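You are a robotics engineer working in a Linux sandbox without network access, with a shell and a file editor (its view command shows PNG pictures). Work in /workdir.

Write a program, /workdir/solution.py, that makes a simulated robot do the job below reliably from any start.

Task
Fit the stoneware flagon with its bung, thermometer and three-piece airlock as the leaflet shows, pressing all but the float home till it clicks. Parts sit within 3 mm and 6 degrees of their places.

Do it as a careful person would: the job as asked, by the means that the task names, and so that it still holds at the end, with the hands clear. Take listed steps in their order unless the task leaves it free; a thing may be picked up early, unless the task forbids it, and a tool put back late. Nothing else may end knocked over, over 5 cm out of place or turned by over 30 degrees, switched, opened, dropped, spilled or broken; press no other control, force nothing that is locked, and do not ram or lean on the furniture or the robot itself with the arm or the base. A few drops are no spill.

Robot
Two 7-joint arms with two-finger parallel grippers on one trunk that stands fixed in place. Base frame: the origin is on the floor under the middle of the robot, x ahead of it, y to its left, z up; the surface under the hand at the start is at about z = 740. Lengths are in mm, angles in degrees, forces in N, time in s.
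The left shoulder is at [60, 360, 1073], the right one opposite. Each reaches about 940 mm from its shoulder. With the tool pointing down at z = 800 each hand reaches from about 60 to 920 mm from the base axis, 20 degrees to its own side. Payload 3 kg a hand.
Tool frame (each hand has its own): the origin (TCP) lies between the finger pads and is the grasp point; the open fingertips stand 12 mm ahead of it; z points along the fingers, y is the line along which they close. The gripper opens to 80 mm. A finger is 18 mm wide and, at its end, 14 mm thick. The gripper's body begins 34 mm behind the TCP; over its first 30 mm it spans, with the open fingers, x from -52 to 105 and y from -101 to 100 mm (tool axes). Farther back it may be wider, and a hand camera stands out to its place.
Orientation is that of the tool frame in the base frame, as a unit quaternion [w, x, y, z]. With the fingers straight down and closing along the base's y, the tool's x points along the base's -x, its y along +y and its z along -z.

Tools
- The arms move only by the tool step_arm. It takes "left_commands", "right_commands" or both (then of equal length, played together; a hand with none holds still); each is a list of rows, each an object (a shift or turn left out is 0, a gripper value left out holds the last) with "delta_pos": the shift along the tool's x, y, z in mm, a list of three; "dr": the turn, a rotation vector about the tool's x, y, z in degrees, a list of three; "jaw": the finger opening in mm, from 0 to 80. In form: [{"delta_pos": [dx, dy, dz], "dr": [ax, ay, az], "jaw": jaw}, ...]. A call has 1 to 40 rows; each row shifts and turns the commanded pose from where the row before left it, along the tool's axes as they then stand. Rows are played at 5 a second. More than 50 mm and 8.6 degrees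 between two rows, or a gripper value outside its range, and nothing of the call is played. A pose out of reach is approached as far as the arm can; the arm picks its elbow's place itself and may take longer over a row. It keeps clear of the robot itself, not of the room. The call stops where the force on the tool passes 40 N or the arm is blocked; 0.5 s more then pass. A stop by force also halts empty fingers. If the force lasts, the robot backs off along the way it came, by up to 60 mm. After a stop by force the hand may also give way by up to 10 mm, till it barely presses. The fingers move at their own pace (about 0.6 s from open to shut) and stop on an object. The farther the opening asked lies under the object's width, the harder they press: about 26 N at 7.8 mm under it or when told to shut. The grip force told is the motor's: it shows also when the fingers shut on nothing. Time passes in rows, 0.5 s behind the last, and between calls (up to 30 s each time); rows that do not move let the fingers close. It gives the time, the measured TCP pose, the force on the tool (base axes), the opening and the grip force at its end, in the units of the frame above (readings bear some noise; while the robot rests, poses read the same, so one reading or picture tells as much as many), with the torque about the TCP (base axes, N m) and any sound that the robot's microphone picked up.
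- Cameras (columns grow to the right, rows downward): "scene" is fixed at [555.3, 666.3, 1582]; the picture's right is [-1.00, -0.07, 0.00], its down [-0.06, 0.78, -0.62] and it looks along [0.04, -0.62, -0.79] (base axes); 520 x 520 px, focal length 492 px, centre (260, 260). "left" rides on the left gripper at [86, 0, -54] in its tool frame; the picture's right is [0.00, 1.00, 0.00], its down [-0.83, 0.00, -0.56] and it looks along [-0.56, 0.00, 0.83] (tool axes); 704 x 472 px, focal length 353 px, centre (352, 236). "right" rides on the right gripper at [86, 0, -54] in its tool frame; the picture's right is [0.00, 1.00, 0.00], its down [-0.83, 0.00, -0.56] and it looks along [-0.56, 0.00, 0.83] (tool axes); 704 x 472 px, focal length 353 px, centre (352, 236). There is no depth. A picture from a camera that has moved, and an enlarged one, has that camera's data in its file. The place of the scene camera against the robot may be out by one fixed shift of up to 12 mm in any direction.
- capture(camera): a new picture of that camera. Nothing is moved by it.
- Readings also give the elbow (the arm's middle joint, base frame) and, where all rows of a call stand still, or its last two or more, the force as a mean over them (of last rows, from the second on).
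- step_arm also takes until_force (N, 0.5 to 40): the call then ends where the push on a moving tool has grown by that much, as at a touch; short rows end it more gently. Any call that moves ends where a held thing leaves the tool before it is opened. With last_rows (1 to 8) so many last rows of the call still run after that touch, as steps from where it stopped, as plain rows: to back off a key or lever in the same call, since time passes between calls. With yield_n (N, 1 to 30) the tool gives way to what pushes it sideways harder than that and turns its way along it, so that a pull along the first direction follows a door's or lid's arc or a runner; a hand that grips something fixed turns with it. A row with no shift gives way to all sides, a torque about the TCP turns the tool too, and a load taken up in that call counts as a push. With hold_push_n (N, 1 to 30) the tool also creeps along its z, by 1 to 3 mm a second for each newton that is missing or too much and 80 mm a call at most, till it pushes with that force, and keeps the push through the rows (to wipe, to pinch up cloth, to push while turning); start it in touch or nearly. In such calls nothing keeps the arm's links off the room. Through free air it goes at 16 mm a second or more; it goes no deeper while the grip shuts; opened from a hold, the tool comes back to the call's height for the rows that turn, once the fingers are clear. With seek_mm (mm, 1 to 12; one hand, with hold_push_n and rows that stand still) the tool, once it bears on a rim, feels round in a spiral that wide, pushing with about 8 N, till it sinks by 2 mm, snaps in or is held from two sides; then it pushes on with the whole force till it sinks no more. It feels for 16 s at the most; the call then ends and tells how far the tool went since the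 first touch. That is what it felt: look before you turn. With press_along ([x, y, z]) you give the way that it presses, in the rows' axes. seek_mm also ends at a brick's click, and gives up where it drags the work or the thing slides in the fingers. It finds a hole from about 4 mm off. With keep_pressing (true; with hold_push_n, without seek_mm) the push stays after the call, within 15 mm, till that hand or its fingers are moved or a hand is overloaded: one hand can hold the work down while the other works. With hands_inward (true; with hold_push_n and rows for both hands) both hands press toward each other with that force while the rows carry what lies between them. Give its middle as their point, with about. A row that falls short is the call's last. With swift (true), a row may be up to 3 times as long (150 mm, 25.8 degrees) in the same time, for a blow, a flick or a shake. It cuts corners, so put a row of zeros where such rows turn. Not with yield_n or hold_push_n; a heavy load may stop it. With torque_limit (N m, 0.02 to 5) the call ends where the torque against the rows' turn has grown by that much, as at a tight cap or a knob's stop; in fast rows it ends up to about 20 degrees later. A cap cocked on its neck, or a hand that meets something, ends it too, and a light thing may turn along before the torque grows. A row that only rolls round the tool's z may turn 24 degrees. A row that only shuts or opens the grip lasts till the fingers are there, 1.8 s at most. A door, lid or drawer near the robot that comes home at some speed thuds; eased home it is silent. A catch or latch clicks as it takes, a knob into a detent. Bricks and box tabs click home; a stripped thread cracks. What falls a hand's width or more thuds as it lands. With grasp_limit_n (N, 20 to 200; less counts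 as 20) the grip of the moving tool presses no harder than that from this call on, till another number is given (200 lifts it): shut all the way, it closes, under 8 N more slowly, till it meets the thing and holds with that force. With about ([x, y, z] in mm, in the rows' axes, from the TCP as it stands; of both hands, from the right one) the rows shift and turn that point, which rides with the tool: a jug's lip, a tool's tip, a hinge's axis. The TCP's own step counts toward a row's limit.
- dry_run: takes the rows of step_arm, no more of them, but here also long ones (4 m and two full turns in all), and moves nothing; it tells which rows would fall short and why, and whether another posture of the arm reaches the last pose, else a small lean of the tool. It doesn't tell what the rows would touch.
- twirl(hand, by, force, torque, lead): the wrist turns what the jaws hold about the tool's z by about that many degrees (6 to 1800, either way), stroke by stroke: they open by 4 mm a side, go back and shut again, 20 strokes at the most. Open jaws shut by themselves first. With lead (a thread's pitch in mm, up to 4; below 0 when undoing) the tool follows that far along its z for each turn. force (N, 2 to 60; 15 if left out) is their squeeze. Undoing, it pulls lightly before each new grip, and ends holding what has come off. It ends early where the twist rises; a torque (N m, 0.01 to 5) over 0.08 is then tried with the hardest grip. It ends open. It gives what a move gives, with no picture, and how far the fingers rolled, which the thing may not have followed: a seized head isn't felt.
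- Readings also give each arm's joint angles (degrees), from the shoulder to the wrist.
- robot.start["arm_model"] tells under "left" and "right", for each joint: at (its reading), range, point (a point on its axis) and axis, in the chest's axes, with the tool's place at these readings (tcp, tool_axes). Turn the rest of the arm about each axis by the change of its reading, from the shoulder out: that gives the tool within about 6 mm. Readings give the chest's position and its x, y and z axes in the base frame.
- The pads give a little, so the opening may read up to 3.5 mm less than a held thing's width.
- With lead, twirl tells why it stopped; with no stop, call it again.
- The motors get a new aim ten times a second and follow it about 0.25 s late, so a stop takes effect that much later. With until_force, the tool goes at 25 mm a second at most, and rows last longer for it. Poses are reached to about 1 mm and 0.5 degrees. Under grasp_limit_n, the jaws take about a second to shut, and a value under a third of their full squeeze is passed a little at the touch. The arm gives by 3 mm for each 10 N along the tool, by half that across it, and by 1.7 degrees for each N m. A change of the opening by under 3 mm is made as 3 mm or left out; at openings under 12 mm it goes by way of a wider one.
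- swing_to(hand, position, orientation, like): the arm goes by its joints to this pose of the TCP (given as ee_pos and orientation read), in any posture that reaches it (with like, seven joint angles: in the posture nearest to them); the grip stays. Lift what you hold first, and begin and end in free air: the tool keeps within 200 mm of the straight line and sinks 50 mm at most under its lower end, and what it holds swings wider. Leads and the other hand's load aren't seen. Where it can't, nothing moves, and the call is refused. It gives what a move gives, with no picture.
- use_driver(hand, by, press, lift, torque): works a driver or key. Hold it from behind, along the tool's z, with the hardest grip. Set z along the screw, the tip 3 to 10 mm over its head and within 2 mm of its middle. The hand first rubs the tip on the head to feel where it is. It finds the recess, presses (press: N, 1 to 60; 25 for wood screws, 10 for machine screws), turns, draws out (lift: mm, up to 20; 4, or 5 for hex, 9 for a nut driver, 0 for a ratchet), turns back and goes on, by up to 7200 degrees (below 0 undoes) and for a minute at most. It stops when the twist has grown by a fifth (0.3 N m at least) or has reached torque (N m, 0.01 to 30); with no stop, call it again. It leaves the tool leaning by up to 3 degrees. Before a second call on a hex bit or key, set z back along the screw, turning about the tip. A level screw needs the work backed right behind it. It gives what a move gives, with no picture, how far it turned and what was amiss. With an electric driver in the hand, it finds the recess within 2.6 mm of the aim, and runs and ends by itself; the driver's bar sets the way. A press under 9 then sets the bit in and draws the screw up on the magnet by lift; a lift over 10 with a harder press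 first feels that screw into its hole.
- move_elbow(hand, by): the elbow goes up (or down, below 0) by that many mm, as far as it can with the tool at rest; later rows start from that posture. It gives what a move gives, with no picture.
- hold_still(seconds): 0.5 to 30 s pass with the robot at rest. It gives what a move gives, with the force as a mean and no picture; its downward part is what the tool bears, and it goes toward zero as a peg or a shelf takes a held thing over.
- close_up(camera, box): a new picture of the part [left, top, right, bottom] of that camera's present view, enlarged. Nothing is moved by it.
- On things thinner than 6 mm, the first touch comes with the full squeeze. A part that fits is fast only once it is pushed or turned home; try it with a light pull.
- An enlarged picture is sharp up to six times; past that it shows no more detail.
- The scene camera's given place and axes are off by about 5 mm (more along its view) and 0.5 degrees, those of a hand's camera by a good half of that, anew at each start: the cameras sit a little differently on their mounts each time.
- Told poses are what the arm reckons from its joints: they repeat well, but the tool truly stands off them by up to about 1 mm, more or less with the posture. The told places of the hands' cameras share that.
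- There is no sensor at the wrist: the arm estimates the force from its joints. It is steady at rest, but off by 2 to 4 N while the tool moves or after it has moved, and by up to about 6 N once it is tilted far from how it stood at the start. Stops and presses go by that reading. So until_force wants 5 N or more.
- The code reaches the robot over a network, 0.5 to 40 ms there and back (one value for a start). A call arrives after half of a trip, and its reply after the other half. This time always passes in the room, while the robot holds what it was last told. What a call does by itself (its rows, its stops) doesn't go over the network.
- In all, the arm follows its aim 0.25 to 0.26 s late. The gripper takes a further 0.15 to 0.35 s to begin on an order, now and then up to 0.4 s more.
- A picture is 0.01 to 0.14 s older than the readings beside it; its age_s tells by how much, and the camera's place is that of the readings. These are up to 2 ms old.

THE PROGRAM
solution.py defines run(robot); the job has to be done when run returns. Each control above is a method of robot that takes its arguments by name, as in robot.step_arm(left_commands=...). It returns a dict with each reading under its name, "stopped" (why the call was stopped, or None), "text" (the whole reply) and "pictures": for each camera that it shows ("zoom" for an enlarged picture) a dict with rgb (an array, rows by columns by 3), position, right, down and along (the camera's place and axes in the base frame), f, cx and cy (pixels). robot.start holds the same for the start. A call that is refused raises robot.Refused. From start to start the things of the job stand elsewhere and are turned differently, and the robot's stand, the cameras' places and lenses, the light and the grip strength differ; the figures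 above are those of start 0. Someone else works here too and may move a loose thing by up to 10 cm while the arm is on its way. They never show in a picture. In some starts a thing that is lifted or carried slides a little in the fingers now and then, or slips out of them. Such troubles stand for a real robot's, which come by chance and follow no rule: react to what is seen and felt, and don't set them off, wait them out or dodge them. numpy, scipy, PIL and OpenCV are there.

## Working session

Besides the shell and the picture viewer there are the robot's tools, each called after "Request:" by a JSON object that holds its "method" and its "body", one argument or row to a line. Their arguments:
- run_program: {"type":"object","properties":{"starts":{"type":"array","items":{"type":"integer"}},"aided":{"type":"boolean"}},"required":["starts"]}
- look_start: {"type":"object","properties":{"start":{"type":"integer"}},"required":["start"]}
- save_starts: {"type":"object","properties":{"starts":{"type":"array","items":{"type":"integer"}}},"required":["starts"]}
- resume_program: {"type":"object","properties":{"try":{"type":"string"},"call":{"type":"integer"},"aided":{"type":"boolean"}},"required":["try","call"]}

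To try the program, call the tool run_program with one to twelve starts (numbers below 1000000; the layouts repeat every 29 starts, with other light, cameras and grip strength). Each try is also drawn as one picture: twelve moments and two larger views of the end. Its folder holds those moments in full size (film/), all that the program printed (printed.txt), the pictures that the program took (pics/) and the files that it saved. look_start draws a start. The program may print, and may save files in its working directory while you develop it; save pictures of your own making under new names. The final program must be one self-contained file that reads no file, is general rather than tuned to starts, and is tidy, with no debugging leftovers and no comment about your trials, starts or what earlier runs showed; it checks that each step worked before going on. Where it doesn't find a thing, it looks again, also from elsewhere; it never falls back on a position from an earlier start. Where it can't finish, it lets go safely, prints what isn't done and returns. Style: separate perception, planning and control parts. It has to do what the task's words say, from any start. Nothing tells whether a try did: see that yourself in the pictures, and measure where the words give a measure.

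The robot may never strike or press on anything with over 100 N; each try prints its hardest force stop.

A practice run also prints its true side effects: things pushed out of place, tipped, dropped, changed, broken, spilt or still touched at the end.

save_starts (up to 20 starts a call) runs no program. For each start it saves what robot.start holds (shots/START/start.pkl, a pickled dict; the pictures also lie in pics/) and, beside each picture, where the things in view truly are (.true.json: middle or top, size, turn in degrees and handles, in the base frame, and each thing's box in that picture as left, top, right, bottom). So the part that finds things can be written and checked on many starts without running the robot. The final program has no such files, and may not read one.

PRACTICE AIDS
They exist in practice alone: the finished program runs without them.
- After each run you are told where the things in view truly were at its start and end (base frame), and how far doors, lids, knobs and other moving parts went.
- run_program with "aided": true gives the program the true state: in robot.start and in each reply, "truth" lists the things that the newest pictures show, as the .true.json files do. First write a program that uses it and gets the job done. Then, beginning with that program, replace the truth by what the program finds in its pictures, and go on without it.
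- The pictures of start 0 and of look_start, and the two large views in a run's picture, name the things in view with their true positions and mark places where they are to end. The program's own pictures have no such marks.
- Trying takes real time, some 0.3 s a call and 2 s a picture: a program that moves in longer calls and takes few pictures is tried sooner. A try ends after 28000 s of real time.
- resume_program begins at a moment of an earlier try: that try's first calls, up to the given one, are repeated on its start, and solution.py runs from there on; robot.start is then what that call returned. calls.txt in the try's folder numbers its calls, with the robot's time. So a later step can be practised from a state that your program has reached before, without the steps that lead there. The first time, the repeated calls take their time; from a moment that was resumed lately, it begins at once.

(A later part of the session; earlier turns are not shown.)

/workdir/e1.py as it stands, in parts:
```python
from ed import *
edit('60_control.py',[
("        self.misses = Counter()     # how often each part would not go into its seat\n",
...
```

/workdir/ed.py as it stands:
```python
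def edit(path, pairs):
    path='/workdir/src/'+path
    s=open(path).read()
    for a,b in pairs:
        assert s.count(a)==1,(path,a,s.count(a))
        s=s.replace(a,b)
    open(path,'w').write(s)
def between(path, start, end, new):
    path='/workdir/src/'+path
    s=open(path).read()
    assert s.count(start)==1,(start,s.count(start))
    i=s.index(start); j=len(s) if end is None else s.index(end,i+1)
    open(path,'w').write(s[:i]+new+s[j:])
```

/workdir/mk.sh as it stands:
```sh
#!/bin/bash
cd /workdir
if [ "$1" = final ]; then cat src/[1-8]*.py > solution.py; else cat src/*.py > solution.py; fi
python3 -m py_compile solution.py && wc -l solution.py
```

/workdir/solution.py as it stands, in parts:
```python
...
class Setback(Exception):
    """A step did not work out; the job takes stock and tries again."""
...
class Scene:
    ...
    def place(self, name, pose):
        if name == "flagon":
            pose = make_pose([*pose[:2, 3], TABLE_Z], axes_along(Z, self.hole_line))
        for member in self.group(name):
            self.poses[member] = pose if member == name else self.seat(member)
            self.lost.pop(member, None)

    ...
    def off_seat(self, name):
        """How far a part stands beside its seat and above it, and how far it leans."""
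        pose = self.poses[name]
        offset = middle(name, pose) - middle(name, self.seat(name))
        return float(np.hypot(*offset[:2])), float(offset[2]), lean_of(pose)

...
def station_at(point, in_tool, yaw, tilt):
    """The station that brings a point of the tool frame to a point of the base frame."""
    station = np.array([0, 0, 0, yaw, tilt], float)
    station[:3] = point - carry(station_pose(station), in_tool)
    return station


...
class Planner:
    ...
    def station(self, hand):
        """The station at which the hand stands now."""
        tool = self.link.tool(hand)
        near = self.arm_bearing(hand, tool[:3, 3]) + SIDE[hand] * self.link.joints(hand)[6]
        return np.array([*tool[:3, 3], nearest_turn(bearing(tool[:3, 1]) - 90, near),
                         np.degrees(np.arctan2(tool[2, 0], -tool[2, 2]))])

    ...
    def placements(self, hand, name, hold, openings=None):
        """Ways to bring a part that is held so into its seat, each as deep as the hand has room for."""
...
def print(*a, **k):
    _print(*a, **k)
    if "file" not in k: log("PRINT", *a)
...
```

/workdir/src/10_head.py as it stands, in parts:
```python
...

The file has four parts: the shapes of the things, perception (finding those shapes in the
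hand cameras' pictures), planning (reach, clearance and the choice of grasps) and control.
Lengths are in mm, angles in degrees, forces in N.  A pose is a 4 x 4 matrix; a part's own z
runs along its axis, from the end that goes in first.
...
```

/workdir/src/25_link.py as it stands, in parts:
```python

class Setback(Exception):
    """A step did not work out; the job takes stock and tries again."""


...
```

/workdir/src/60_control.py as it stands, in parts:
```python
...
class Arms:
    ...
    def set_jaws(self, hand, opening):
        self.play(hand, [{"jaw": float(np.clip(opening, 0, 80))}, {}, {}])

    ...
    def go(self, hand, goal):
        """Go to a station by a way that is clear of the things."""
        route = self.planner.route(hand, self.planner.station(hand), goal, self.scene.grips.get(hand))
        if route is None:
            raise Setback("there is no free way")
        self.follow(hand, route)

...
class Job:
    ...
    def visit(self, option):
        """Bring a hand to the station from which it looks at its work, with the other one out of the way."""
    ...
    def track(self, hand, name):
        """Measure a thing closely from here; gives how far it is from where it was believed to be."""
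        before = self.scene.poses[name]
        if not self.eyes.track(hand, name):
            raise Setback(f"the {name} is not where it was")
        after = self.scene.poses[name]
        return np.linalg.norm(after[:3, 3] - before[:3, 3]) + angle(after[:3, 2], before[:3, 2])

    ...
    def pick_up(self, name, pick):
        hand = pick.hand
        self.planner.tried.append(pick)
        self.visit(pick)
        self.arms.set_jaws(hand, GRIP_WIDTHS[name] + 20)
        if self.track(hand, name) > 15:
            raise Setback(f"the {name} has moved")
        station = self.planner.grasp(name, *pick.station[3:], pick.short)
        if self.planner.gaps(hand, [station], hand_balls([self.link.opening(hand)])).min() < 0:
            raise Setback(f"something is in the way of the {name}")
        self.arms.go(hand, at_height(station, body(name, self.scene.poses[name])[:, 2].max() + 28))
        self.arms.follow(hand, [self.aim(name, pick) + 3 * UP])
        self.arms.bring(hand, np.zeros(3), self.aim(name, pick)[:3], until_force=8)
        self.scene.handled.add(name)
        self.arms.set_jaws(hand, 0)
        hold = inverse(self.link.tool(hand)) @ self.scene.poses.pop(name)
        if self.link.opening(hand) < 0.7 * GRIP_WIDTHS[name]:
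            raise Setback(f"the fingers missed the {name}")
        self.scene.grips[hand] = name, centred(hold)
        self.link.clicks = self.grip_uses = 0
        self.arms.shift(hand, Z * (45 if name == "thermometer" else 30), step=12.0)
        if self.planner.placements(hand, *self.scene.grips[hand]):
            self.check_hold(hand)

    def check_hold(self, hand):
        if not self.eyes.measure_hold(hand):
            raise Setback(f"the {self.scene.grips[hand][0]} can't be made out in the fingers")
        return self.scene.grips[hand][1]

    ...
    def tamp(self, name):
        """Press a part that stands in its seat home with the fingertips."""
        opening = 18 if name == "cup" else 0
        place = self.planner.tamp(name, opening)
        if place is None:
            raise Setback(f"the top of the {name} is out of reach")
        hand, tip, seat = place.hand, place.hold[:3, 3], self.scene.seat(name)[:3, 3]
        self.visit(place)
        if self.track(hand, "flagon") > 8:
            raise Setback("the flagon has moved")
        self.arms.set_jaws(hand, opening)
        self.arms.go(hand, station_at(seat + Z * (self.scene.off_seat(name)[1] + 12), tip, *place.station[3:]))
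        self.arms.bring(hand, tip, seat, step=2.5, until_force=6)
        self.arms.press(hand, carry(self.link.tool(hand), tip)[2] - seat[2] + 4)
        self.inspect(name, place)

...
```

```bash
cd /workdir && python3 - <<'EOF'
from ed import *
edit('60_control.py',[
("""        if self.planner.placements(hand, *self.scene.grips[hand]):
            self.check_hold(hand)""","""        if "flagon" in self.scene.poses and self.planner.placements(hand, *self.scene.grips[hand]):
            self.check_hold(hand)"""),
("""        hand, tip, seat = place.hand, place.hold[:3, 3], self.scene.seat(name)[:3, 3]
        self.visit(place)
        if self.track(hand, "flagon") > 8:
            raise Setback("the flagon has moved")
        self.arms.set_jaws(hand, opening)
        self.arms.go(hand, station_at(seat + Z * (self.scene.off_seat(name)[1] + 12), tip, *place.station[3:]))
""","""        hand, tip, above = place.hand, place.hold[:3, 3], self.scene.off_seat(name)[1]
        self.visit(place)
        if self.track(hand, "flagon") > 8:
            raise Setback("the flagon has moved")
        seat = self.scene.seat(name)[:3, 3]
        self.arms.set_jaws(hand, opening)
        self.arms.go(hand, station_at(seat + Z * (above + 12), tip, *place.station[3:]))
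"""),
])
EOF
./mk.sh final; awk 'length>120' solution.py | head; grep -n -B4 -A3 "^# =====" solution.py | head -90; python3 - <<'EOF'
import ast,re
src=open('/workdir/solution.py').read(); tree=ast.parse(src)
names=set()
for n in ast.walk(tree):
    if isinstance(n,(ast.FunctionDef,ast.ClassDef)): names.add(n.name)
for n in tree.body:
    if isinstance(n,ast.Assign):
        for t in ast.walk(n.targets[0]):
            if isinstance(t,ast.Name): names.add(t.id)
    if isinstance(n,(ast.Import,ast.ImportFrom)):
        for a in n.names: names.add(a.asname or a.name)
print([n for n in names if len(re.findall(r'\b'+n+r'\b',src))<2])
# unused locals
for f in ast.walk(tree):
    if isinstance(f,ast.FunctionDef):
        st={n.id for n in ast.walk(f) if isinstance(n,ast.Name) and isinstance(n.ctx,ast.Store)}|{a.arg for a in f.args.args}
        ld={n.id for n in ast.walk(f) if isinstance(n,ast.Name) and isinstance(n.ctx,ast.Load)}
        if st-ld-{'_','self'}: print(f.name,st-ld-{'_','self'})
lines=src.split('\n')
for i,l in enumerate(lines):
    if re.match(r'(def|class|@)',l) and not lines[i-1].startswith('@') and (lines[i-1] or lines[i-2] or not lines[i-3]): print('blank',i+1,l)
EOF
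```

```text
1989 solution.py
76-def inverse(pose):
77-    return np.linalg.inv(pose)
78-
79-
80:# ======================================================================================
81-# Shapes
82:# ======================================================================================
83-
84-# Colour ranges: log brightness, log red/green and log blue/green, with the table as reference.
85-COLOURS = {
--
419-        chest = make_pose(self.reading["chest position"], np.transpose(self.reading["chest axes"]))
420-        return carry(chest, self.reading["arm_model"][hand]["point"][0])
421-
422-
423:# ======================================================================================
424-# Perception
425:# ======================================================================================
426-
427-TABLE_RGB = np.array([62, 92, 82], np.float32)
428-COLOUR_SLACK = np.array([0.3, 0.07, 0.07], np.float32)
--
1115-        found = fit.share > good and fit.count > 25
1116-        if found:
1117-            self.scene.place(name, fit.pose)
1118-        return found
1119:# ======================================================================================
1120-# Planning
1121:# ======================================================================================
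1122-# A station is a tool pose whose fingers close along a level line: [x, y, z, yaw, tilt].  At yaw 0
1123-# and tilt 0 the fingers point down with the camera on the robot's side; a tilt raises the camera.
1124-
--
1570-                  for place in sorted(places, key=lambda place: place.cost))
1571-        return self.first_in_reach((place, [(place.look, None), (place.station, None)]) for place in places)
1572-
1573-
1574:# ======================================================================================
1575-# Control
1576:# ======================================================================================
1577-
1578-MAX_PUSH = 34.0
1579-LEAD_IN = 3.0   # a tip that is this deep has found its hole
[]
openings {'spacing', 'eye'}
```

```bash
cd /workdir && printf '\n\n' >> src/45_eyes.py && python3 - <<'EOF'
from ed import *
edit('25_link.py',[("class Setback(Exception):","""# ======================================================================================
# The link to the robot
# ======================================================================================


class Setback(Exception):""")])
edit('10_head.py',[("""The file has four parts: the shapes of the things, perception (finding those shapes in the
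hand cameras' pictures), planning (reach, clearance and the choice of grasps) and control.
""","""After the shapes of the things and the link to the robot come perception (finding those shapes in
the hand cameras' pictures), planning (reach, clearance and the choice of grasps) and control.
""")])
EOF
./mk.sh; cat script_flip.py; cat sm.py; python3 sm.py '03[1-6]_*' | cut -c1-220 | tail -90
```

```text
2125 solution.py
g = Planner.set_downs.__globals__
orig = g['upright_tilt']
def flip(name):
    g['upright_tilt'] = lambda hold: nearest_turn(orig(hold)+180, 0)
    for _ in range(4):
        try:
            job.survey([name]); job.rest_hands()
            print("FLIP", name, round(lean_of(job.scene.poses[name])))
            if lean_of(job.scene.poses[name]) > 170: break
            pick = job.planner.pick_to_move(name, True); job.pick_up(name, pick); job.set_down(pick.hand)
        except Setback as e: print("FLIP", e)
    g['upright_tilt'] = orig
for name in PARTS:
    if name != "thermometer": flip(name)
    if not job.fit(name): break
job.finish(); print(job.scene.fitted)
import re,sys,glob
import numpy as np
for pat in sys.argv[1:]:
  for d in sorted(glob.glob('/workdir/runs/'+pat),key=lambda d:(d.split('_start')[0],int(d.split('_start')[1]))):
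    L=open(d+'/log.txt').read().splitlines(); out=[]; cur=None; lean=set()
    for l in L:
        n=l[1:].split()[0]; b=l.split('] ',1)[1] if '] ' in l else ''
        if b.startswith('ATTEMPT'): out.append(f'\n  {b.split()[1][:5]}@{n}'); last=None; holds=0
        elif b.startswith('PLAN') and 'hole_line' not in b:
            m=re.search(r"PLAN (\w+).*?\(np.float64\(([\d.]+)\), '(\w)\w+', array\(\[(.*?)\]\), 'theta', (.*), 'short', ([\d.]+)",b)
            if m:
                st=[float(x) for x in m[4].split(',')]; out.append(f"{m[1].replace('pick_to_','').replace('_held','')}:{m[3]} y{st[3]:.0f} t{st[4]:.0f} θ{m[5][:12]}"+(f" s{float(m[6]):.0f}" if float(m[6]) else ''))
            else: out.append(b.split()[1]+':NONE')
        elif b.startswith('measure_hold') and 'pad' in b:
            pad=np.array(re.search(r'pad \[(.*?)\]',b)[1].split(),float); t=float(re.search(r'\] tilt (\S+) roll',b)[1]); holds+=1
            sh=max(map(float,re.search(r'shares \[(.*?)\]',b)[1].split(',')))
            if last is not None and (np.abs(pad-last[0]).max()>2.5 or abs(t-last[1])>4): out.append(f'SLID@{n}({pad[0]-last[0][0]:.0f},{pad[2]-last[0][2]:.0f},{t-last[1]:.0f}°)')
            if sh<0.6 or 'False' in b: out.append(f'hold{sh}@{n}')
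            last=pad,t
        elif b.startswith('find_at_seat'):
            sh=max(map(float,re.search(r'shares \[(.*?)\]',b)[1].split(','))); out.append(f'h{holds} seat{sh}')
        elif b.startswith('PRINT'): out.append('«'+b[6:].split(': ',1)[-1]+'»')
        elif b.startswith('confirm') and 'False' in b: out.append(f'no-{b.split()[1]}@{n}')
        elif b.startswith('GONE'): out.append(f'GONE-{b.split()[1]}@{n}')
        elif b.startswith('REFUSED'): out.append(f'REFUSED@{n}')
        if 'heard' in b: out.append('+'+'/'.join(re.findall(r"heard: ([^']*)",b))[:20])
        if 'leant' in b or 'struck' in b: out.append(f'LEANT@{n}')
        m=re.search(r'ERR \[(.*?)\]',b)
        if m and ' True ' in b:
            e=np.array(m[1].split(),float)
            if np.abs(e).max()>(4 if b.startswith('search') else 2.2): out.append(f'ERR-{b.split()[0]}-{b.split()[1]}@{n}={np.abs(e).max():.0f}')
    print(d.split('/')[-1],' '.join(out))
  cup@157 fit:r y40 t0 θ90 hold0.59@176 place:r y-90 t79 θ79 +snap h4 seat0.71 
  float@214 fit:l y-75 t0 θ0 place:l y-75 t1 θ1 s23 h3 seat0.96 
  cap@258 fit:r y90 t-15 θ-15 place:r y90 t-15 θ-15 SLID@287(0,0,4°) +snap h4 seat0.99 «All parts are fitted.»
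036_start43 ERR-search-cup@18=30 
  bung@36 fit:l y30 t0 θ0 place:l y-75 t0 θ0 +snap h4 seat0.93 
  therm@85 fit:r y60 t-28 θ-26 place:r y60 t-26 θ-26 +snap h4 seat0.78 
  cup@133 fit:r y82 t45 θ-45 «the cup slipped out of the fingers» 
  cup@152 ERR-search-cup@158=29 fit:r y79 t45 θ-45 place:r y75 t-45 θ-45 +snap h4 seat0.72 
  float@213 fit:l y-60 t0 θ0 no-float@224 «the float is no longer under the fingers» 
  float@224 fit:l y-45 t0 θ0 place:l y-75 t2 θ2 s17 h3 seat0.93 
  cap@268 fit:l y-45 t0 θ0 place:l y-90 t1 θ1 SLID@297(0,3,0°) +snap h4 seat0.97 «All parts are fitted.»
036_start44 ERR-search-thermometer@17=4 
  bung@54 fit:l y-135 t-15 θ-15 place:l y-45 t-15 θ-15 SLID@77(-0,4,-0°) +snap h4 seat0.94 
  therm@105 fit:l y-45 t-15 θ-16 place:l y-45 t-22 θ-22 SLID@131(2,-1,4°) place:l y-45 t-17 θ-17 +snap h5 seat0.9 
  cup@167 fit:r y125 t-15 θ76 hold0.54@184 place:r y165 t74 θ74 hold0.58@194 +snap h4 seat0.72 
  float@224 fit:l y-15 t0 θ0 place:l y-15 t1 θ1 s17 h3 seat0.51 
  cap@266 fit:l y-15 t0 θ0 place:l y-15 t0 θ0 +snap h4 seat0.95 «All parts are fitted.»
036_start47 
  bung@32 fit:l y-30 t0 θ0 no-bung@42 «the bung is no longer under the fingers» 
  bung@42 fit:l y0 t0 θ0 place:l y0 t0 θ0 +snap h4 seat1.0 
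  therm@96 fit:r y45 t-15 θ-14 place:r y45 t-15 θ-15 +snap h4 seat0.88 
  cup@146 fit:r y75 t-15 θ75 place:r y-90 t75 θ75 +snap h4 seat0.69 
  float@203 fit:l y-75 t15 θ15 place:l y-90 t16 θ16 s17 h3 seat0.46 
  cap@245 fit:r y75 t-15 θ-15 place:r y90 t-14 θ-14 +snap h4 seat0.99 «All parts are fitted.»
036_start48 
  bung@32 fit:r y45 t0 θ0 place:r y30 t0 θ0 +snap h4 seat0.98 
  therm@81 fit:r y60 t-15 θ-14 place:r y60 t-14 θ-14 +snap h4 seat0.86 
  cup@132 fit:r y-32 t30 θ-61 no-cup@146 «the cup is no longer under the fingers» 
  cup@146 pick_to_fit:NONE pick_to_move:NONE pick_to_fit:NONE pick_to_move:NONE sweep:NONE «the cup is out of reach» 
  cup@154 pick_to_fit:NONE pick_to_move:NONE pick_to_fit:NONE pick_to_move:NONE sweep:NONE «the cup is out of reach» 
  cup@159 pick_to_fit:NONE pick_to_move:NONE pick_to_fit:NONE pick_to_move:NONE sweep:NONE «the cup is out of reach» 
  cup@164 pick_to_fit:NONE pick_to_move:NONE pick_to_fit:NONE pick_to_move:NONE sweep:NONE «the cup is out of reach» 
  cup@169 pick_to_fit:NONE pick_to_move:NONE pick_to_fit:NONE pick_to_move:NONE sweep:NONE «the cup is out of reach» 
  cup@180 pick_to_fit:NONE pick_to_move:NONE pick_to_fit:NONE pick_to_move:NONE sweep:NONE «the cup is out of reach» 
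  cup@185 pick_to_fit:NONE pick_to_move:NONE pick_to_fit:NONE pick_to_move:NONE sweep:NONE «the cup is out of reach» 
  cup@190 pick_to_fit:NONE pick_to_move:NONE pick_to_fit:NONE pick_to_move:NONE sweep:NONE «the cup is out of reach» 
  cup@202 pick_to_fit:NONE pick_to_move:NONE pick_to_fit:NONE pick_to_move:NONE sweep:r y35 t0 θarray([  6.  
  cup@226 fit:r y-40 t30 θ-61 place:r y-15 t-60 θ-60 +snap h4 seat0.59 
  float@291 fit:r y30 t-15 θ-15 place:r y0 t-15 θ-15 s17 h3 seat0.8 
  cap@333 fit:r y30 t0 θ0 place:r y0 t1 θ1 +snap h4 seat0.96 «All parts are fitted.»
036_start58 ERR-search-cap@16=7 ERR-search-float@33=4 
  bung@42 fit:r y15 t0 θ0 place:r y90 t-0 θ0 hold0.56@70 +snap h4 seat0.94 
  therm@93 fit:r y30 t-15 θ-14 «the thermometer slipped out of the fingers» 
  therm@109 fit:r y75 t-15 θ-14 place:r y75 t-14 θ-14 +snap h4 seat0.89 
  cup@161 fit:r y48 t0 θ90 place:r y-75 t90 θ90 ERR-confirm-flagon@187=3 +snap h10 seat0.71 
  float@249 fit:r y75 t-15 θ-15 place:r y105 t-15 θ-15 s17 h3 seat0.99 
  cap@293 fit:l y-45 t0 θ0 no-cap@305 «the cap is no longer under the fingers» 
  cap@305 fit:l y-45 t0 θ0 place:l y-60 t0 θ0 +snap h4 seat0.95 «All parts are fitted.»
036_start59 
  bung@31 fit:l y-105 t-15 θ-15 place:l y-15 t-15 θ-15 +snap h4 seat0.95 
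  therm@80 fit:r y30 t0 θ1 place:r y30 t1 θ1 +snap h4 seat0.87 
  cup@131 fit:l y-107 t0 θ90 place:l y90 t90 θ90 +snap h5 seat0.7 
  float@195 fit:r y75 t0 θ0 place:r y75 t2 θ2 s17 h3 seat0.29 «the float is not in its seat» 
  float@240 h0 seat1.0 ERR-find_at_seat-float@248=3 
  cap@248 fit:r y90 t0 θ0 place:r y90 t0 θ0 +snap h4 seat0.97 «All parts are fitted.»
036_start60 
  bung@29 fit:l y-30 t0 θ0 place:l y-15 t-0 θ0 +snap h4 seat0.98 
  therm@79 fit:r y45 t0 θ1 place:r y45 t0 θ0 +snap h4 seat0.84 
  cup@129 pick_to_fit:NONE move:r y53 t-15 θ-105 place_held:NONE set_down:r y89 t-15 θ-105 
  cup@157 fit:r y89 t30 θ-61 place:r y0 t-60 θ-60 +snap h4 seat0.68 
  float@211 fit:l y15 t0 θ0 place:l y30 t2 θ2 s17 h3 seat0.87 
  cap@250 fit:l y15 t15 θ15 place:l y15 t15 θ15 +snap h4 seat0.99 «All parts are fitted.»
036_start61 
  bung@33 fit:l y-90 t0 θ0 place:l y0 t-0 θ0 SLID@65(-0,4,-0°) +snap h4 seat0.96 
  therm@82 fit:r y45 t0 θ1 place:r y45 t0 θ0 +snap h4 seat0.81 
  cup@133 fit:l y-70 t-15 θ75 no-cup@144 «the cup is no longer under the fingers» 
  cup@144 ERR-search-cup@149=28 fit:l y-73 t0 θ90 place:l y30 t90 θ90 SLID@184(0,3,2°) +snap h4 seat0.7 
  float@208 fit:l y0 t-15 θ-15 place:l y0 t-16 θ-16 s17 h3 seat0.93 
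  cap@253 fit:l y0 t15 θ15 place:l y15 t15 θ15 +snap h4 seat0.97 «All parts are fitted.»
036_start62 
  bung@53 fit:l y15 t0 θ0 place:l y-105 t-1 θ-1 +snap h4 seat0.98 
  therm@103 fit:r y45 t0 θ2 place:r y45 t2 θ2 +snap h4 seat0.72 
  cup@152 fit:r y82 t-15 θ76 hold0.58@169 place:r y-30 t75 θ75 «the cup slipped out of the fingers» 
  cup@171 pick_to_fit:NONE pick_to_move:NONE pick_to_fit:NONE pick_to_move:NONE sweep:r y72 t0 θarray([14.6, 
  cup@193 fit:r y73 t0 θ90 place:r y-30 t90 θ90 +snap h4 seat0.71 
  float@251 fit:l y-30 t0 θ0 place:l y-30 t2 θ1 s17 h3 seat0.93 
  cap@295 fit:r y15 t-15 θ-15 place:r y0 t-15 θ-15 +snap h4 seat0.95 «All parts are fitted.»
036_start63 
  bung@36 fit:l y-45 t0 θ0 place:l y-15 t0 θ0 +snap h4 seat0.95 
  therm@86 fit:r y45 t0 θ0 place:r y45 t0 θ0 +snap h4 seat0.74 
  cup@137 fit:r y129 t45 θ-45 place:r y90 t-45 θ-45 +snap h4 seat0.72 
  float@192 fit:l y-75 t-28 θ-28 place:l y-75 t-29 θ-29 s17 h3 seat0.94 
  cap@233 fit:r y75 t-15 θ-15 place:r y90 t-14 θ-14 +snap h4 seat0.99 «All parts are fitted.»
036_start64 
  bung@41 fit:l y0 t0 θ0 place:l y-60 t-0 θ0 +snap h4 seat0.93 
  therm@90 fit:r y75 t-15 θ-13 place:r y75 t-13 θ-13 +snap h4 seat0.85 
  cup@141 fit:r y-17 t30 θ-61 place:r y0 t-60 θ-60 +thud «the cup slipped out of the fingers» 
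  cup@163 ERR-search-cup@168=28 fit:l y-22 t-15 θ75 place:l y15 t75 θ75 hold0.52@195 place:l y15 t72 θ72 hold0.52@201 SLID@207(-1,3,-4°) +snap h5 seat0.9 
  float@228 fit:l y-15 t0 θ0 place:l y0 t1 θ1 s17 h3 seat0.9 
  cap@266 fit:r y45 t0 θ0 place:r y15 t0 θ0 +snap h4 seat0.95 «All parts are fitted.»
```

Request:
{"method": "run_program", "body": {
  "starts": [65],
  "aided": true
}}

```text
start 65: the program ran to its end; ended at 345 s after 286 calls; force stops 0; side effects: none; picture: runs/037_start65/film.png
truly, at the start (base frame, mm): stoneware flagon middle [719.0, 209.0, 799.0], turned 7.0 degrees; airlock float middle [691.0, -214.0, 759.0], turned 172.0 degrees; two-hole bung middle [502.0, 19.0, 755.0], turned 83.0 degrees; thermometer middle [762.0, -316.0, 800.0], turned -103.0 degrees; airlock cup middle [705.0, -467.0, 756.0], turned -1.0 degrees; airlock cap middle [561.0, 231.0, 747.0], turned 14.0 degrees; oak block middle [769.0, -280.0, 758.0], turned -103.0 degrees; leaflet middle [927.0, 121.0, 873.0], turned -88.0 degrees
truly, at the end (base frame, mm): stoneware flagon middle [720.0, 208.0, 799.0], turned 7.0 degrees; airlock float middle [718.0, 196.0, 900.0], turned 156.0 degrees; two-hole bung middle [720.0, 208.0, 857.0], turned 83.0 degrees; thermometer middle [722.0, 225.0, 863.0], turned -120.0 degrees; airlock cup middle [719.0, 197.0, 883.0], turned -91.0 degrees; airlock cap middle [719.0, 197.0, 919.0], turned -31.0 degrees
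All parts are fitted.
```

Request:
{"method": "run_program", "body": {
  "starts": [66,67,68,69,70,71,72,73,74,75,76,77],
  "aided": true
}}

```text
start 66: the program ran to its end; ended at 393 s after 301 calls; force stops 0; side effects: none; picture: runs/038_start66/film.png
truly, at the start (base frame, mm): stoneware flagon middle [730.0, 56.0, 799.0], turned -180.0 degrees; airlock float middle [621.0, 138.0, 759.0], turned -120.0 degrees; two-hole bung middle [709.0, 225.0, 755.0], turned -86.0 degrees; thermometer middle [769.0, -204.0, 800.0], turned -62.0 degrees; airlock cup middle [678.0, -130.0, 756.0], turned -166.0 degrees; airlock cap middle [564.0, 211.0, 747.0], turned 164.0 degrees; oak block middle [751.0, -172.0, 758.0], turned -62.0 degrees
truly, at the end (base frame, mm): stoneware flagon middle [730.0, 55.0, 799.0], turned -180.0 degrees; airlock float middle [720.0, 50.0, 900.0], turned -90.0 degrees; two-hole bung middle [730.0, 55.0, 857.0], turned 35.0 degrees; thermometer middle [744.0, 65.0, 863.0], turned -64.0 degrees; airlock cup middle [720.0, 49.0, 883.0], turned -117.0 degrees; airlock cap middle [720.0, 49.0, 919.0], turned 163.0 degrees
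All parts are fitted.

start 67: the program ran to its end; ended at 323 s after 274 calls; force stops 0; side effects: none; picture: runs/038_start67/film.png
truly, at the start (base frame, mm): stoneware flagon middle [721.0, -22.0, 799.0], turned 147.0 degrees; airlock float middle [543.0, 292.0, 759.0], turned -31.0 degrees; two-hole bung middle [686.0, 190.0, 755.0], turned -79.0 degrees; thermometer middle [773.0, -245.0, 800.0], turned -97.0 degrees; airlock cup middle [543.0, 32.0, 756.0], turned 162.0 degrees; airlock cap middle [760.0, 169.0, 747.0], turned 98.0 degrees; oak block middle [777.0, -208.0, 758.0], turned -97.0 degrees; leaflet middle [909.0, 315.0, 873.0], turned -90.0 degrees
truly, at the end (base frame, mm): stoneware flagon middle [721.0, -21.0, 799.0], turned 147.0 degrees; airlock float middle [720.0, -11.0, 900.0], turned -1.0 degrees; two-hole bung middle [721.0, -21.0, 857.0], turned -79.0 degrees; thermometer middle [725.0, -38.0, 863.0], turned -100.0 degrees; airlock cup middle [719.0, -10.0, 883.0], turned 120.0 degrees; airlock cap middle [719.0, -10.0, 919.0], turned 69.0 degrees
All parts are fitted.

start 68: the program ran to its end; ended at 352 s after 296 calls; force stops 0; side effects: none; picture: runs/038_start68/film.png
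truly, at the start (base frame, mm): stoneware flagon middle [695.0, -137.0, 799.0], turned 92.0 degrees; airlock float middle [804.0, -132.0, 759.0], turned -80.0 degrees; two-hole bung middle [655.0, -9.0, 755.0], turned 16.0 degrees; thermometer middle [863.0, -281.0, 800.0], turned -61.0 degrees; airlock cup middle [705.0, -406.0, 756.0], turned 84.0 degrees; airlock cap middle [667.0, 250.0, 747.0], turned 114.0 degrees; leaflet middle [979.0, 241.0, 873.0], turned -80.0 degrees
truly, at the end (base frame, mm): stoneware flagon middle [695.0, -137.0, 799.0], turned 92.0 degrees; airlock float middle [695.0, -150.0, 900.0], turned -117.0 degrees; two-hole bung middle [695.0, -137.0, 857.0], turned 91.0 degrees; thermometer middle [694.0, -120.0, 863.0], turned -34.0 degrees; airlock cup middle [695.0, -149.0, 883.0], turned -76.0 degrees; airlock cap middle [695.0, -149.0, 919.0], turned 113.0 degrees
All parts are fitted.

start 69: the program ran to its end; ended at 337 s after 276 calls; force stops 0; side effects: none; picture: runs/038_start69/film.png
truly, at the start (base frame, mm): stoneware flagon middle [724.0, -43.0, 799.0], turned -142.0 degrees; airlock float middle [742.0, 94.0, 759.0], turned 57.0 degrees; two-hole bung middle [633.0, 164.0, 755.0], turned 6.0 degrees; thermometer middle [750.0, -267.0, 800.0], turned -98.0 degrees; airlock cup middle [512.0, -116.0, 756.0], turned 102.0 degrees; airlock cap middle [563.0, 66.0, 747.0], turned 82.0 degrees; oak block middle [755.0, -231.0, 758.0], turned -98.0 degrees
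truly, at the end (base frame, mm): stoneware flagon middle [723.0, -43.0, 799.0], turned -142.0 degrees; airlock float middle [720.0, -33.0, 900.0], turned 57.0 degrees; two-hole bung middle [723.0, -43.0, 857.0], turned -69.0 degrees; thermometer middle [729.0, -59.0, 863.0], turned -94.0 degrees; airlock cup middle [719.0, -32.0, 883.0], turned 118.0 degrees; airlock cap middle [719.0, -32.0, 919.0], turned 98.0 degrees
All parts are fitted.

start 70: the program ran to its end; ended at 431 s after 359 calls; force stops 0; side effects: none; picture: runs/038_start70/film.png
truly, at the start (base frame, mm): stoneware flagon middle [681.0, 75.0, 799.0], turned 100.0 degrees; airlock float middle [558.0, 148.0, 759.0], turned 31.0 degrees; two-hole bung middle [708.0, 282.0, 755.0], turned 69.0 degrees; thermometer middle [708.0, -239.0, 800.0], turned -54.0 degrees; airlock cup middle [820.0, -219.0, 756.0], turned -72.0 degrees; airlock cap middle [469.0, 91.0, 747.0], turned -161.0 degrees; oak block middle [686.0, -209.0, 758.0], turned -54.0 degrees
truly, at the end (base frame, mm): stoneware flagon middle [683.0, 71.0, 799.0], turned 100.0 degrees; two-hole bung middle [683.0, 71.0, 857.0], turned 85.0 degrees; thermometer middle [685.0, 88.0, 863.0], turned -53.0 degrees; airlock cup middle [682.0, 59.0, 883.0], turned -74.0 degrees; airlock cap middle [682.0, 59.0, 919.0], turned 112.0 degrees
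cap: the right hand did not arrive (None)
All parts are fitted.

start 71: the program ran to its end; ended at 362 s after 292 calls; force stops 0; side effects: none; picture: runs/038_start71/film.png
truly, at the start (base frame, mm): stoneware flagon middle [685.0, 62.0, 799.0], turned 58.0 degrees; airlock float middle [619.0, -79.0, 759.0], turned -99.0 degrees; two-hole bung middle [442.0, 68.0, 755.0], turned -71.0 degrees; thermometer middle [724.0, -287.0, 800.0], turned -80.0 degrees; airlock cup middle [553.0, -288.0, 756.0], turned 130.0 degrees; airlock cap middle [528.0, 229.0, 747.0], turned 84.0 degrees; oak block middle [717.0, -251.0, 758.0], turned -80.0 degrees
truly, at the end (base frame, mm): stoneware flagon middle [685.0, 62.0, 799.0], turned 58.0 degrees; airlock float middle [686.0, 50.0, 900.0], turned -99.0 degrees; two-hole bung middle [685.0, 62.0, 857.0], turned 94.0 degrees; thermometer middle [684.0, 79.0, 863.0], turned -81.0 degrees; airlock cup middle [686.0, 50.0, 883.0], turned -77.0 degrees; airlock cap middle [686.0, 50.0, 919.0], turned 83.0 degrees
All parts are fitted.

start 72: the program ran to its end; ended at 329 s after 276 calls; force stops 0; side effects: none; picture: runs/038_start72/film.png
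truly, at the start (base frame, mm): stoneware flagon middle [730.0, 64.0, 799.0], turned -128.0 degrees; airlock float middle [707.0, 236.0, 759.0], turned -171.0 degrees; two-hole bung middle [575.0, 161.0, 755.0], turned -171.0 degrees; thermometer middle [753.0, -292.0, 800.0], turned -104.0 degrees; airlock cup middle [550.0, -207.0, 756.0], turned -8.0 degrees; airlock cap middle [783.0, 341.0, 747.0], turned 32.0 degrees; oak block middle [762.0, -256.0, 758.0], turned -104.0 degrees
truly, at the end (base frame, mm): stoneware flagon middle [730.0, 63.0, 799.0], turned -128.0 degrees; airlock float middle [727.0, 49.0, 900.0], turned 163.0 degrees; two-hole bung middle [730.0, 63.0, 857.0], turned 83.0 degrees; thermometer middle [732.0, 80.0, 863.0], turned -107.0 degrees; airlock cup middle [728.0, 51.0, 883.0], turned -90.0 degrees; airlock cap middle [728.0, 51.0, 919.0], turned -13.0 degrees
All parts are fitted.

start 73: the program ran to its end; ended at 370 s after 291 calls; force stops 0; side effects: none; picture: runs/038_start73/film.png
truly, at the start (base frame, mm): stoneware flagon middle [739.0, 117.0, 799.0], turned -10.0 degrees; airlock float middle [570.0, 275.0, 759.0], turned -30.0 degrees; two-hole bung middle [487.0, 89.0, 755.0], turned -112.0 degrees; thermometer middle [722.0, -130.0, 800.0], turned -95.0 degrees; airlock cup middle [625.0, -145.0, 756.0], turned -145.0 degrees; airlock cap middle [516.0, 421.0, 747.0], turned 99.0 degrees; leaflet middle [835.0, 442.0, 873.0], turned -98.0 degrees; oak block middle [724.0, -93.0, 758.0], turned -95.0 degrees
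truly, at the end (base frame, mm): stoneware flagon middle [739.0, 117.0, 799.0], turned -10.0 degrees; airlock float middle [730.0, 121.0, 900.0], turned -30.0 degrees; two-hole bung middle [739.0, 117.0, 857.0], turned -21.0 degrees; thermometer middle [755.0, 110.0, 863.0], turned -93.0 degrees; airlock cup middle [728.0, 121.0, 883.0], turned 179.0 degrees; airlock cap middle [728.0, 121.0, 919.0], turned 174.0 degrees
cup: the right hand did not arrive (stopped in row 3 (right hand): the force on the tool changed by as much as was asked; the commanded pose now lies on the row's line, as far along as the tool got)
All parts are fitted.

start 74: the program ran to its end; ended at 513 s after 366 calls; force stops 0; side effects: none; picture: runs/038_start74/film.png
truly, at the start (base frame, mm): stoneware flagon middle [531.0, -69.0, 799.0], turned 174.0 degrees; airlock float middle [617.0, 64.0, 759.0], turned -173.0 degrees; two-hole bung middle [615.0, 135.0, 755.0], turned -57.0 degrees; thermometer middle [592.0, -396.0, 800.0], turned -104.0 degrees; airlock cup middle [689.0, 49.0, 756.0], turned 110.0 degrees; airlock cap middle [743.0, 172.0, 747.0], turned -45.0 degrees; oak block middle [600.0, -360.0, 758.0], turned -104.0 degrees
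truly, at the end (base frame, mm): stoneware flagon middle [531.0, -68.0, 799.0], turned 174.0 degrees; two-hole bung middle [531.0, -68.0, 857.0], turned -86.0 degrees; airlock cup middle [530.0, -56.0, 883.0], turned 107.0 degrees; airlock cap middle [866.0, -18.0, 759.0], turned 111.0 degrees; oak block middle [601.0, -363.0, 758.0], turned -102.0 degrees
cap: the left hand did not arrive (stopped in row 9 (left hand): the held thing left the tool; the commanded pose is now the measured one)
cap: the cap slipped out of the fingers
cap: the cap is out of reach
cap: the cap is out of reach
cap: the cap has moved
cap: the cap is out of reach
cap: the cap is out of reach
cap: the cap is out of reach
cap: the cap is out of reach
cap: the cap has moved
cap: the cap is out of reach
cap: the cap is out of reach
cap: the cap is out of reach
cap: the cap is out of reach
cap: the cap is out of reach
cap: the cap is out of reach
Not fitted: cap

start 75: the program ran to its end; ended at 322 s after 271 calls; force stops 0; side effects: none; picture: runs/038_start75/film.png
truly, at the start (base frame, mm): stoneware flagon middle [468.0, 31.0, 799.0], turned 32.0 degrees; airlock float middle [710.0, -64.0, 759.0], turned 129.0 degrees; two-hole bung middle [677.0, 128.0, 755.0], turned 133.0 degrees; thermometer middle [712.0, -334.0, 800.0], turned -63.0 degrees; airlock cup middle [505.0, -201.0, 756.0], turned -35.0 degrees; airlock cap middle [451.0, 194.0, 747.0], turned 138.0 degrees; oak block middle [695.0, -301.0, 758.0], turned -63.0 degrees; leaflet middle [884.0, 251.0, 873.0], turned -93.0 degrees
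truly, at the end (base frame, mm): stoneware flagon middle [467.0, 31.0, 799.0], turned 32.0 degrees; airlock float middle [467.0, 19.0, 900.0], turned 144.0 degrees; two-hole bung middle [467.0, 31.0, 857.0], turned 88.0 degrees; thermometer middle [467.0, 48.0, 863.0], turned -62.0 degrees; airlock cup middle [466.0, 19.0, 883.0], turned -76.0 degrees; airlock cap middle [466.0, 19.0, 919.0], turned 168.0 degrees
All parts are fitted.

start 76: the program ran to its end; ended at 844 s after 541 calls; force stops 0; side effects: hb dust cap on the floor; picture: runs/038_start76/film.png
truly, at the start (base frame, mm): stoneware flagon middle [691.0, 69.0, 799.0], turned -5.0 degrees; airlock float middle [431.0, 134.0, 759.0], turned 80.0 degrees; two-hole bung middle [687.0, 253.0, 755.0], turned 89.0 degrees; thermometer middle [742.0, -283.0, 800.0], turned -74.0 degrees; airlock cup middle [588.0, -305.0, 756.0], turned 165.0 degrees; airlock cap middle [560.0, 202.0, 747.0], turned -4.0 degrees; oak block middle [731.0, -248.0, 758.0], turned -74.0 degrees; leaflet middle [914.0, 151.0, 873.0], turned -88.0 degrees
truly, at the end (base frame, mm): stoneware flagon middle [691.0, 68.0, 799.0], turned -5.0 degrees; airlock float middle [690.0, 57.0, 900.0], turned 58.0 degrees; two-hole bung middle [691.0, 68.0, 857.0], turned 88.0 degrees; thermometer middle [691.0, 85.0, 863.0], turned -79.0 degrees; airlock cup middle [691.0, 56.0, 883.0], turned -72.0 degrees
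float: the float is no longer under the fingers
cap: the cap slipped out of the fingers
cap: not found: cap
cap: not found: cap
cap: not found: cap
cap: not found: cap
Not fitted: cap

start 77: the program ran to its end; ended at 374 s after 315 calls; force stops 0; side effects: none; picture: runs/038_start77/film.png
truly, at the start (base frame, mm): stoneware flagon middle [708.0, -23.0, 799.0], turned -108.0 degrees; airlock float middle [585.0, 190.0, 759.0], turned 58.0 degrees; two-hole bung middle [561.0, -73.0, 755.0], turned 4.0 degrees; thermometer middle [709.0, -243.0, 800.0], turned -66.0 degrees; airlock cup middle [571.0, -187.0, 756.0], turned -122.0 degrees; airlock cap middle [506.0, 81.0, 747.0], turned -134.0 degrees; oak block middle [693.0, -210.0, 758.0], turned -66.0 degrees; leaflet middle [940.0, 163.0, 873.0], turned -96.0 degrees
truly, at the end (base frame, mm): stoneware flagon middle [708.0, -23.0, 799.0], turned -108.0 degrees; airlock float middle [698.0, -21.0, 900.0], turned 89.0 degrees; two-hole bung middle [708.0, -23.0, 857.0], turned -12.0 degrees; thermometer middle [724.0, -26.0, 863.0], turned -64.0 degrees; airlock cup middle [696.0, -21.0, 883.0], turned -46.0 degrees; airlock cap middle [696.0, -21.0, 919.0], turned -163.0 degrees
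cup: the cup is no longer under the fingers
All parts are fitted.
```

```bash
cd /workdir && for r in 038_start74 038_start76 034_start41; do echo == $r; n=$(grep -m1 "ATTEMPT cap" runs/$r/log.txt | sed 's/^\[\([0-9]*\).*/\1/'); awk -v n=$n '{k=substr($1,2)+0; if(k>=n && k<=n+27) print}' runs/$r/log.txt | grep -v "dry\|move_elbow" | sed 's/ J \[.*el \[[^]]*\]//' | cut -c1-230; done
```

```text
== 038_start74
[237 t275] find_at_seat float True shares [0.9] n 162 [530.4 -56.9 900. ] ERR [0.4 1.1 0. ] tilt 0.0/0 off seat [ 0.2 -1.2  0. ]
[237 t275] ATTEMPT cap
[238 t280]   step l 21 [ 381.1  470.6 1102.1] F [ 1.   1.5 -0.6] w 80.1 
[239 t280] PLAN pick_to_fit ('cap', False) (np.float64(1.7), 'left', array([744.9, 172.3, 753.5, -60. ,   0. ]), 'theta', 0, 'short', 0) 0.7s
[240 t284]   step l 18 [746.1 175.3 947.5] F [ 0.   0.8 -0.7] w 80.1 
[241 t285]   step l 2 [743.7 174.4 949.5] F [1.6 1.7 0.7] w 80.1 
[242 t288]   step l 4 [743.9 173.8 882.5] F [-0.8  1.1  0.4] w 80.1 
[244 t291]   step l 3 [743.8 173.6 882.8] F [-0.9  1.1  0.5] w 57.9 
[246 t291] confirm cap True shares [0.93, 0.9] n 513 [742.6 172.2 746.5] ERR [-0.4  0.2 -0.5] tilt 0.0/0 
[247 t296]   step l 5 [743.3 172.5 781. ] F [ 0.2 -0.3  0.7] w 57.9 
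[248 t296] confirm cap True shares [0.94, 0.76] n 516 [743.1 172.  746.6] ERR [ 0.1 -0.  -0.4] tilt 0.0/0 
[249 t298]   step l 2 [743.  172.2 756.6] F [-1.5  1.1  3. ] w 57.9 
[250 t298] confirm cap True shares [0.94, 0.59] n 515 [742.9 172.4 746.5] ERR [-0.1  0.4 -0.5] tilt 0.1/0 
[251 t298]   step l 1 [742.9 171.9 753.4] F [-1.5  1.   0.2] w 57.9 
[252 t300]   step l 3 [742.8 171.9 753.8] F [-1.1  0.5  0.2] w 37.2 
[253 t302]   step l 3 [742.2 171.6 783.2] F [0.3 0.3 0.7] w 37.2 
[254 t302] measure_hold cap True shares [0.99, 0.99, 0.99, 0.99, 0.58, 0.99, 0.68, 0.98] n 478 [742.8 171.7 776.1] ERR [ 0.8 -0.3  0.1] tilt 0.1/0 pad [ 0.6 -0.1 10.6] tip [-0.2  0.5 13.6] tilt 0.2 roll 0.0
[255 t302] PLAN place_held ('left',) (np.float64(4.5), 'left', array([529.6, -55.7, 926.1, -75. ,   0.2]), 'theta', 0, 'short', 0.0) 0.8s
[256 t304]   step l 9 [742.3 172.2 950.5] F [ 0.5  0.7 -1.5] w 27.0 ['heard: thud', 'stopped in row 9 (left hand): the held thing left the tool; the commanded pose is now the measured one']
[256 t304] PRINT cap: the left hand did not arrive (stopped in row 9 (left hand): the held thing left the tool; the commanded pose is now the measured one)
[256 t304] ATTEMPT cap
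[257 t304] PLAN place_held ('left',) (np.float64(4.5), 'left', array([529.6, -55.7, 926.1, -75. ,   0.2]), 'theta', 0, 'short', 0.0) 0.3s
[258 t309]   step l 18 [ 539.6  -90.9 1071.6] F [-2.2  0.7  0.2] w 0.0 
[258 t309] PRINT cap: the cap slipped out of the fingers
[258 t309] ATTEMPT cap
[260 t312]   step l 16 [ 431.   220.2 1101. ] F [-0.7  0.3  0.6] w 0.0 
[262 t312] search cap True shares [0.32, 0.81, 0.14, 0.35, 0.34, 0.13] n 200 [862.7 -17.5 757.6] ERR [-3.3  0.5 -1.4] tilt 89.8/90 
[263 t316]   step l 10 [ 379.3  469.8 1098.8] F [-0.8 -0.7 -0.2] w 0.0 
[264 t318]   step l 3 [ 379.2  470.  1098.8] F [-0.8 -0.8  0.5] w 80.1 
[264 t318] PLAN pick_to_fit ('cap', False) None 0.0s
[264 t318] PLAN pick_to_move ('cap', False) None 0.0s
[264 t318] PLAN pick_to_fit ('cap', True) None 0.1s
[264 t318] PLAN pick_to_move ('cap', True) None 0.1s
[264 t318] PLAN sweep ('cap',) None 2.5s
[264 t318] forget cap
[264 t318] PRINT cap: the cap is out of reach
[264 t318] ATTEMPT cap
== 038_start76
[262 t326] find_at_seat float True shares [0.99] n 87 [690.4  56.2 900. ] ERR [ 0.4 -0.8  0. ] tilt 0.0/0 off seat [-0.3  0.1  0. ]
[262 t326] ATTEMPT cap
[263 t330]   step r 22 [ 380.7 -470.  1097.9] F [1.  0.4 0.4] w 80.0 
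[264 t330] PLAN pick_to_fit ('cap', False) (np.float64(2.4), 'right', array([562.5, 203.4, 755.4,  75. , -15. ]), 'theta', -15, 'short', 0) 1.1s
[265 t336]   step r 24 [554.9 168.2 951.6] F [-0.2 -1.   0.9] w 80.0 
[266 t340]   step r 4 [552.7 168.9 877.1] F [ 0.9 -0.3  2. ] w 80.0 
[268 t343]   step r 3 [553.1 168.5 877.6] F [1.2 0.3 1.4] w 58.0 
[270 t343] confirm cap True shares [0.97, 0.9] n 514 [560.6 201.8 746.5] ERR [ 0.6 -0.2 -0.5] tilt 0.0/0 
[271 t344]   step r 3 [559.9 200.9 877.9] F [ 1.1 -1.6  1.6] w 58.0 
[272 t348]   step r 5 [561.3 200.9 781.3] F [ 0.  -0.7  2.5] w 58.0 
[273 t348] confirm cap True shares [0.98, 0.91] n 514 [560.7 202.8 746.7] ERR [ 0.7  0.8 -0.3] tilt 0.0/0 
[274 t350]   step r 2 [560.  202.3 757.5] F [ 0.2 -1.1  2.5] w 58.0 
[275 t350] confirm cap True shares [0.97, 0.81] n 512 [561.  202.7 746.8] ERR [ 1.   0.7 -0.2] tilt 0.0/0 
[276 t351]   step r 1 [561.4 201.4 756.5] F [-0.1 -0.2  2.3] w 58.0 
[277 t353]   step r 3 [561.5 201.8 756.6] F [ 0.6 -0.3  3.5] w 36.8 
[278 t354]   step r 3 [560.9 201.7 785.7] F [ 1.2 -0.8  0.8] w 36.8 
[279 t354] measure_hold cap True shares [0.98, 0.98, 0.98, 0.62, 0.64, 0.98, 0.98, 0.95] n 474 [561.5 202.4 776. ] ERR [0.5 0.4 0. ] tilt 0.2/0 pad [-0.4  0.2 13.3] tip [ 3.4 -0.4 15.8] tilt -15.0 roll -0.3
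[280 t354] PLAN place_held ('right',) (np.float64(4.7), 'right', array([690.1,  55.5, 928.7,  75. , -15. ]), 'theta', -15, 'short', 0.0) 0.7s
[281 t357]   step r 9 [561.9 201.4 953.4] F [-0.6 -1.7  1. ] w 36.7 
[282 t360]   step r 12 [ 687.    54.2 1074.8] F [-0.3 -0.9  1.3] w 0.0 ['heard: thud, thud', 'stopped in row 12 (right hand): the held thing left the tool; the commanded pose is now the measured one']
[282 t360] PRINT cap: the cap slipped out of the fingers
[282 t360] ATTEMPT cap
[283 t364]   step r 22 [ 379.8 -470.1 1099.9] F [ 1.4 -0.6  0.6] w 0.0 ['heard: thud, thud']
[285 t367]   step l 10 [ 430.4  219.4 1100.2] F [ 0.4  1.  -0.9] w 79.8 
[287 t367] find_at_seat cap False shares [0.27, 0.36, 0.4] n 30 [690.6  56.9 926.4] ERR [-373.4 -322.1  907.4] tilt 0.2/90 off seat [-0.1  0.8  7.4]
[288 t372]   step l 10 [ 381.   471.9 1100.1] F [ 1.9 -1.4 -0.3] w 79.8 
== 034_start41
[243 t309] find_at_seat float True shares [0.96] n 161 [680.3  61.2 900. ] ERR [-0.7  0.2  0. ] tilt 0.0/0 off seat [-0.4 -0.6  0. ]
[243 t309] ATTEMPT cap
[244 t313]   step l 19 [ 381.7  471.5 1098.6] F [-1.3 -1.6  1.6] w 79.9 
[245 t314]   step l 2 [ 380.4  469.8 1099.6] F [-0.8 -0.1  1.7] w 79.9 
[246 t314] PLAN pick_to_fit ('cap', False) (np.float64(1.7), 'right', array([464.7,  93.5, 753.5,  75. ,   0. ]), 'theta', 0, 'short', 0) 1.2s
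[247 t320]   step r 21 [464.7  92.2 949.9] F [ 0.  -0.3 -0.3] w 79.9 
[248 t323]   step r 4 [465.2  91.8 883. ] F [-0.4 -0.5 -1. ] w 79.9 
[250 t326]   step r 3 [465.3  91.7 883.2] F [-0.4 -0.4 -1.1] w 58.0 
[252 t326] confirm cap True shares [0.95, 0.93] n 513 [469.1  91.8 746.6] ERR [ 0.1  0.8 -0.4] tilt 0.0/0 
[253 t327]   step r 2 [468.9  92.1 883.4] F [-0.2  0.2 -2.3] w 58.0 
[254 t333]   step r 6 [468.9  91.9 756. ] F [0.  0.2 0.3] w 58.0 
[255 t333] confirm cap True shares [0.97, 0.84] n 515 [469.2  91.6 746.7] ERR [ 0.2  0.6 -0.3] tilt 0.0/0 
[256 t334]   step r 1 [468.7  92.1 754.2] F [-0.1  0.7 -0.1] w 58.0 
[257 t335]   step r 3 [468.7  91.9 754. ] F [-0.1  0.7 -0.1] w 36.7 
[258 t336]   step r 3 [468.6  91.5 783.4] F [-0.3 -0.5 -1. ] w 37.5 
[259 t336] measure_hold cap True shares [0.99, 0.99, 0.99, 0.99, 0.72, 0.99, 0.69, 0.96] n 480 [469.1  91.1 776.1] ERR [1.1 0.1 0.1] tilt 0.3/0 pad [-0.3  0.5 10.8] tip [ 0.2 -0.6 13.8] tilt 0.2 roll 0.2
[260 t336] PLAN place_held ('right',) (np.float64(5.4), 'right', array([680.2,  62.2, 926.3,  75. ,   0.2]), 'theta', 0, 'short', 0.0) 0.9s
[261 t339]   step r 9 [468.4  91.2 951. ] F [-0.7  0.5 -2.4] w 26.7 ['heard: thud', 'stopped in row 9 (right hand): the held thing left the tool; the commanded pose is now the measured one']
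[261 t339] PRINT cap: the right hand did not arrive (stopped in row 9 (right hand): the held thing left the tool; the commanded pose is now the measured one)
[261 t339] ATTEMPT cap
[262 t339] PLAN place_held ('right',) (np.float64(5.4), 'right', array([680.2,  62.2, 926.3,  75. ,   0.2]), 'theta', 0, 'short', 0.0) 0.2s
[263 t343]   step r 13 [ 688.5   95.3 1070. ] F [-0.5  0.1 -1.1] w 0.0 ['heard: thud']
[263 t343] PRINT cap: the cap slipped out of the fingers
[263 t343] ATTEMPT cap
[264 t348]   step r 23 [ 383.7 -469.7 1099.3] F [ 0.7  1.4 -0.4] w 0.0 
[265 t349]   step r 2 [ 381.  -469.4 1099.2] F [ 0.6  0.7 -1.2] w 0.0 
[267 t352]   step l 10 [ 430.   219.7 1099.5] F [-0.6  1.1  0.1] w 79.9 
[269 t352] find_at_seat cap False shares [0.0, 0.0, 0.0] n 34 [680.7  61.8 927. ] ERR [621.7 266.8 862. ] tilt 0.0/90 off seat [ 0. -0.  8.]
[270 t356]   step l 10 [ 380.7  470.7 1099.1] F [-0.8  0.3 -0.9] w 79.9 
```

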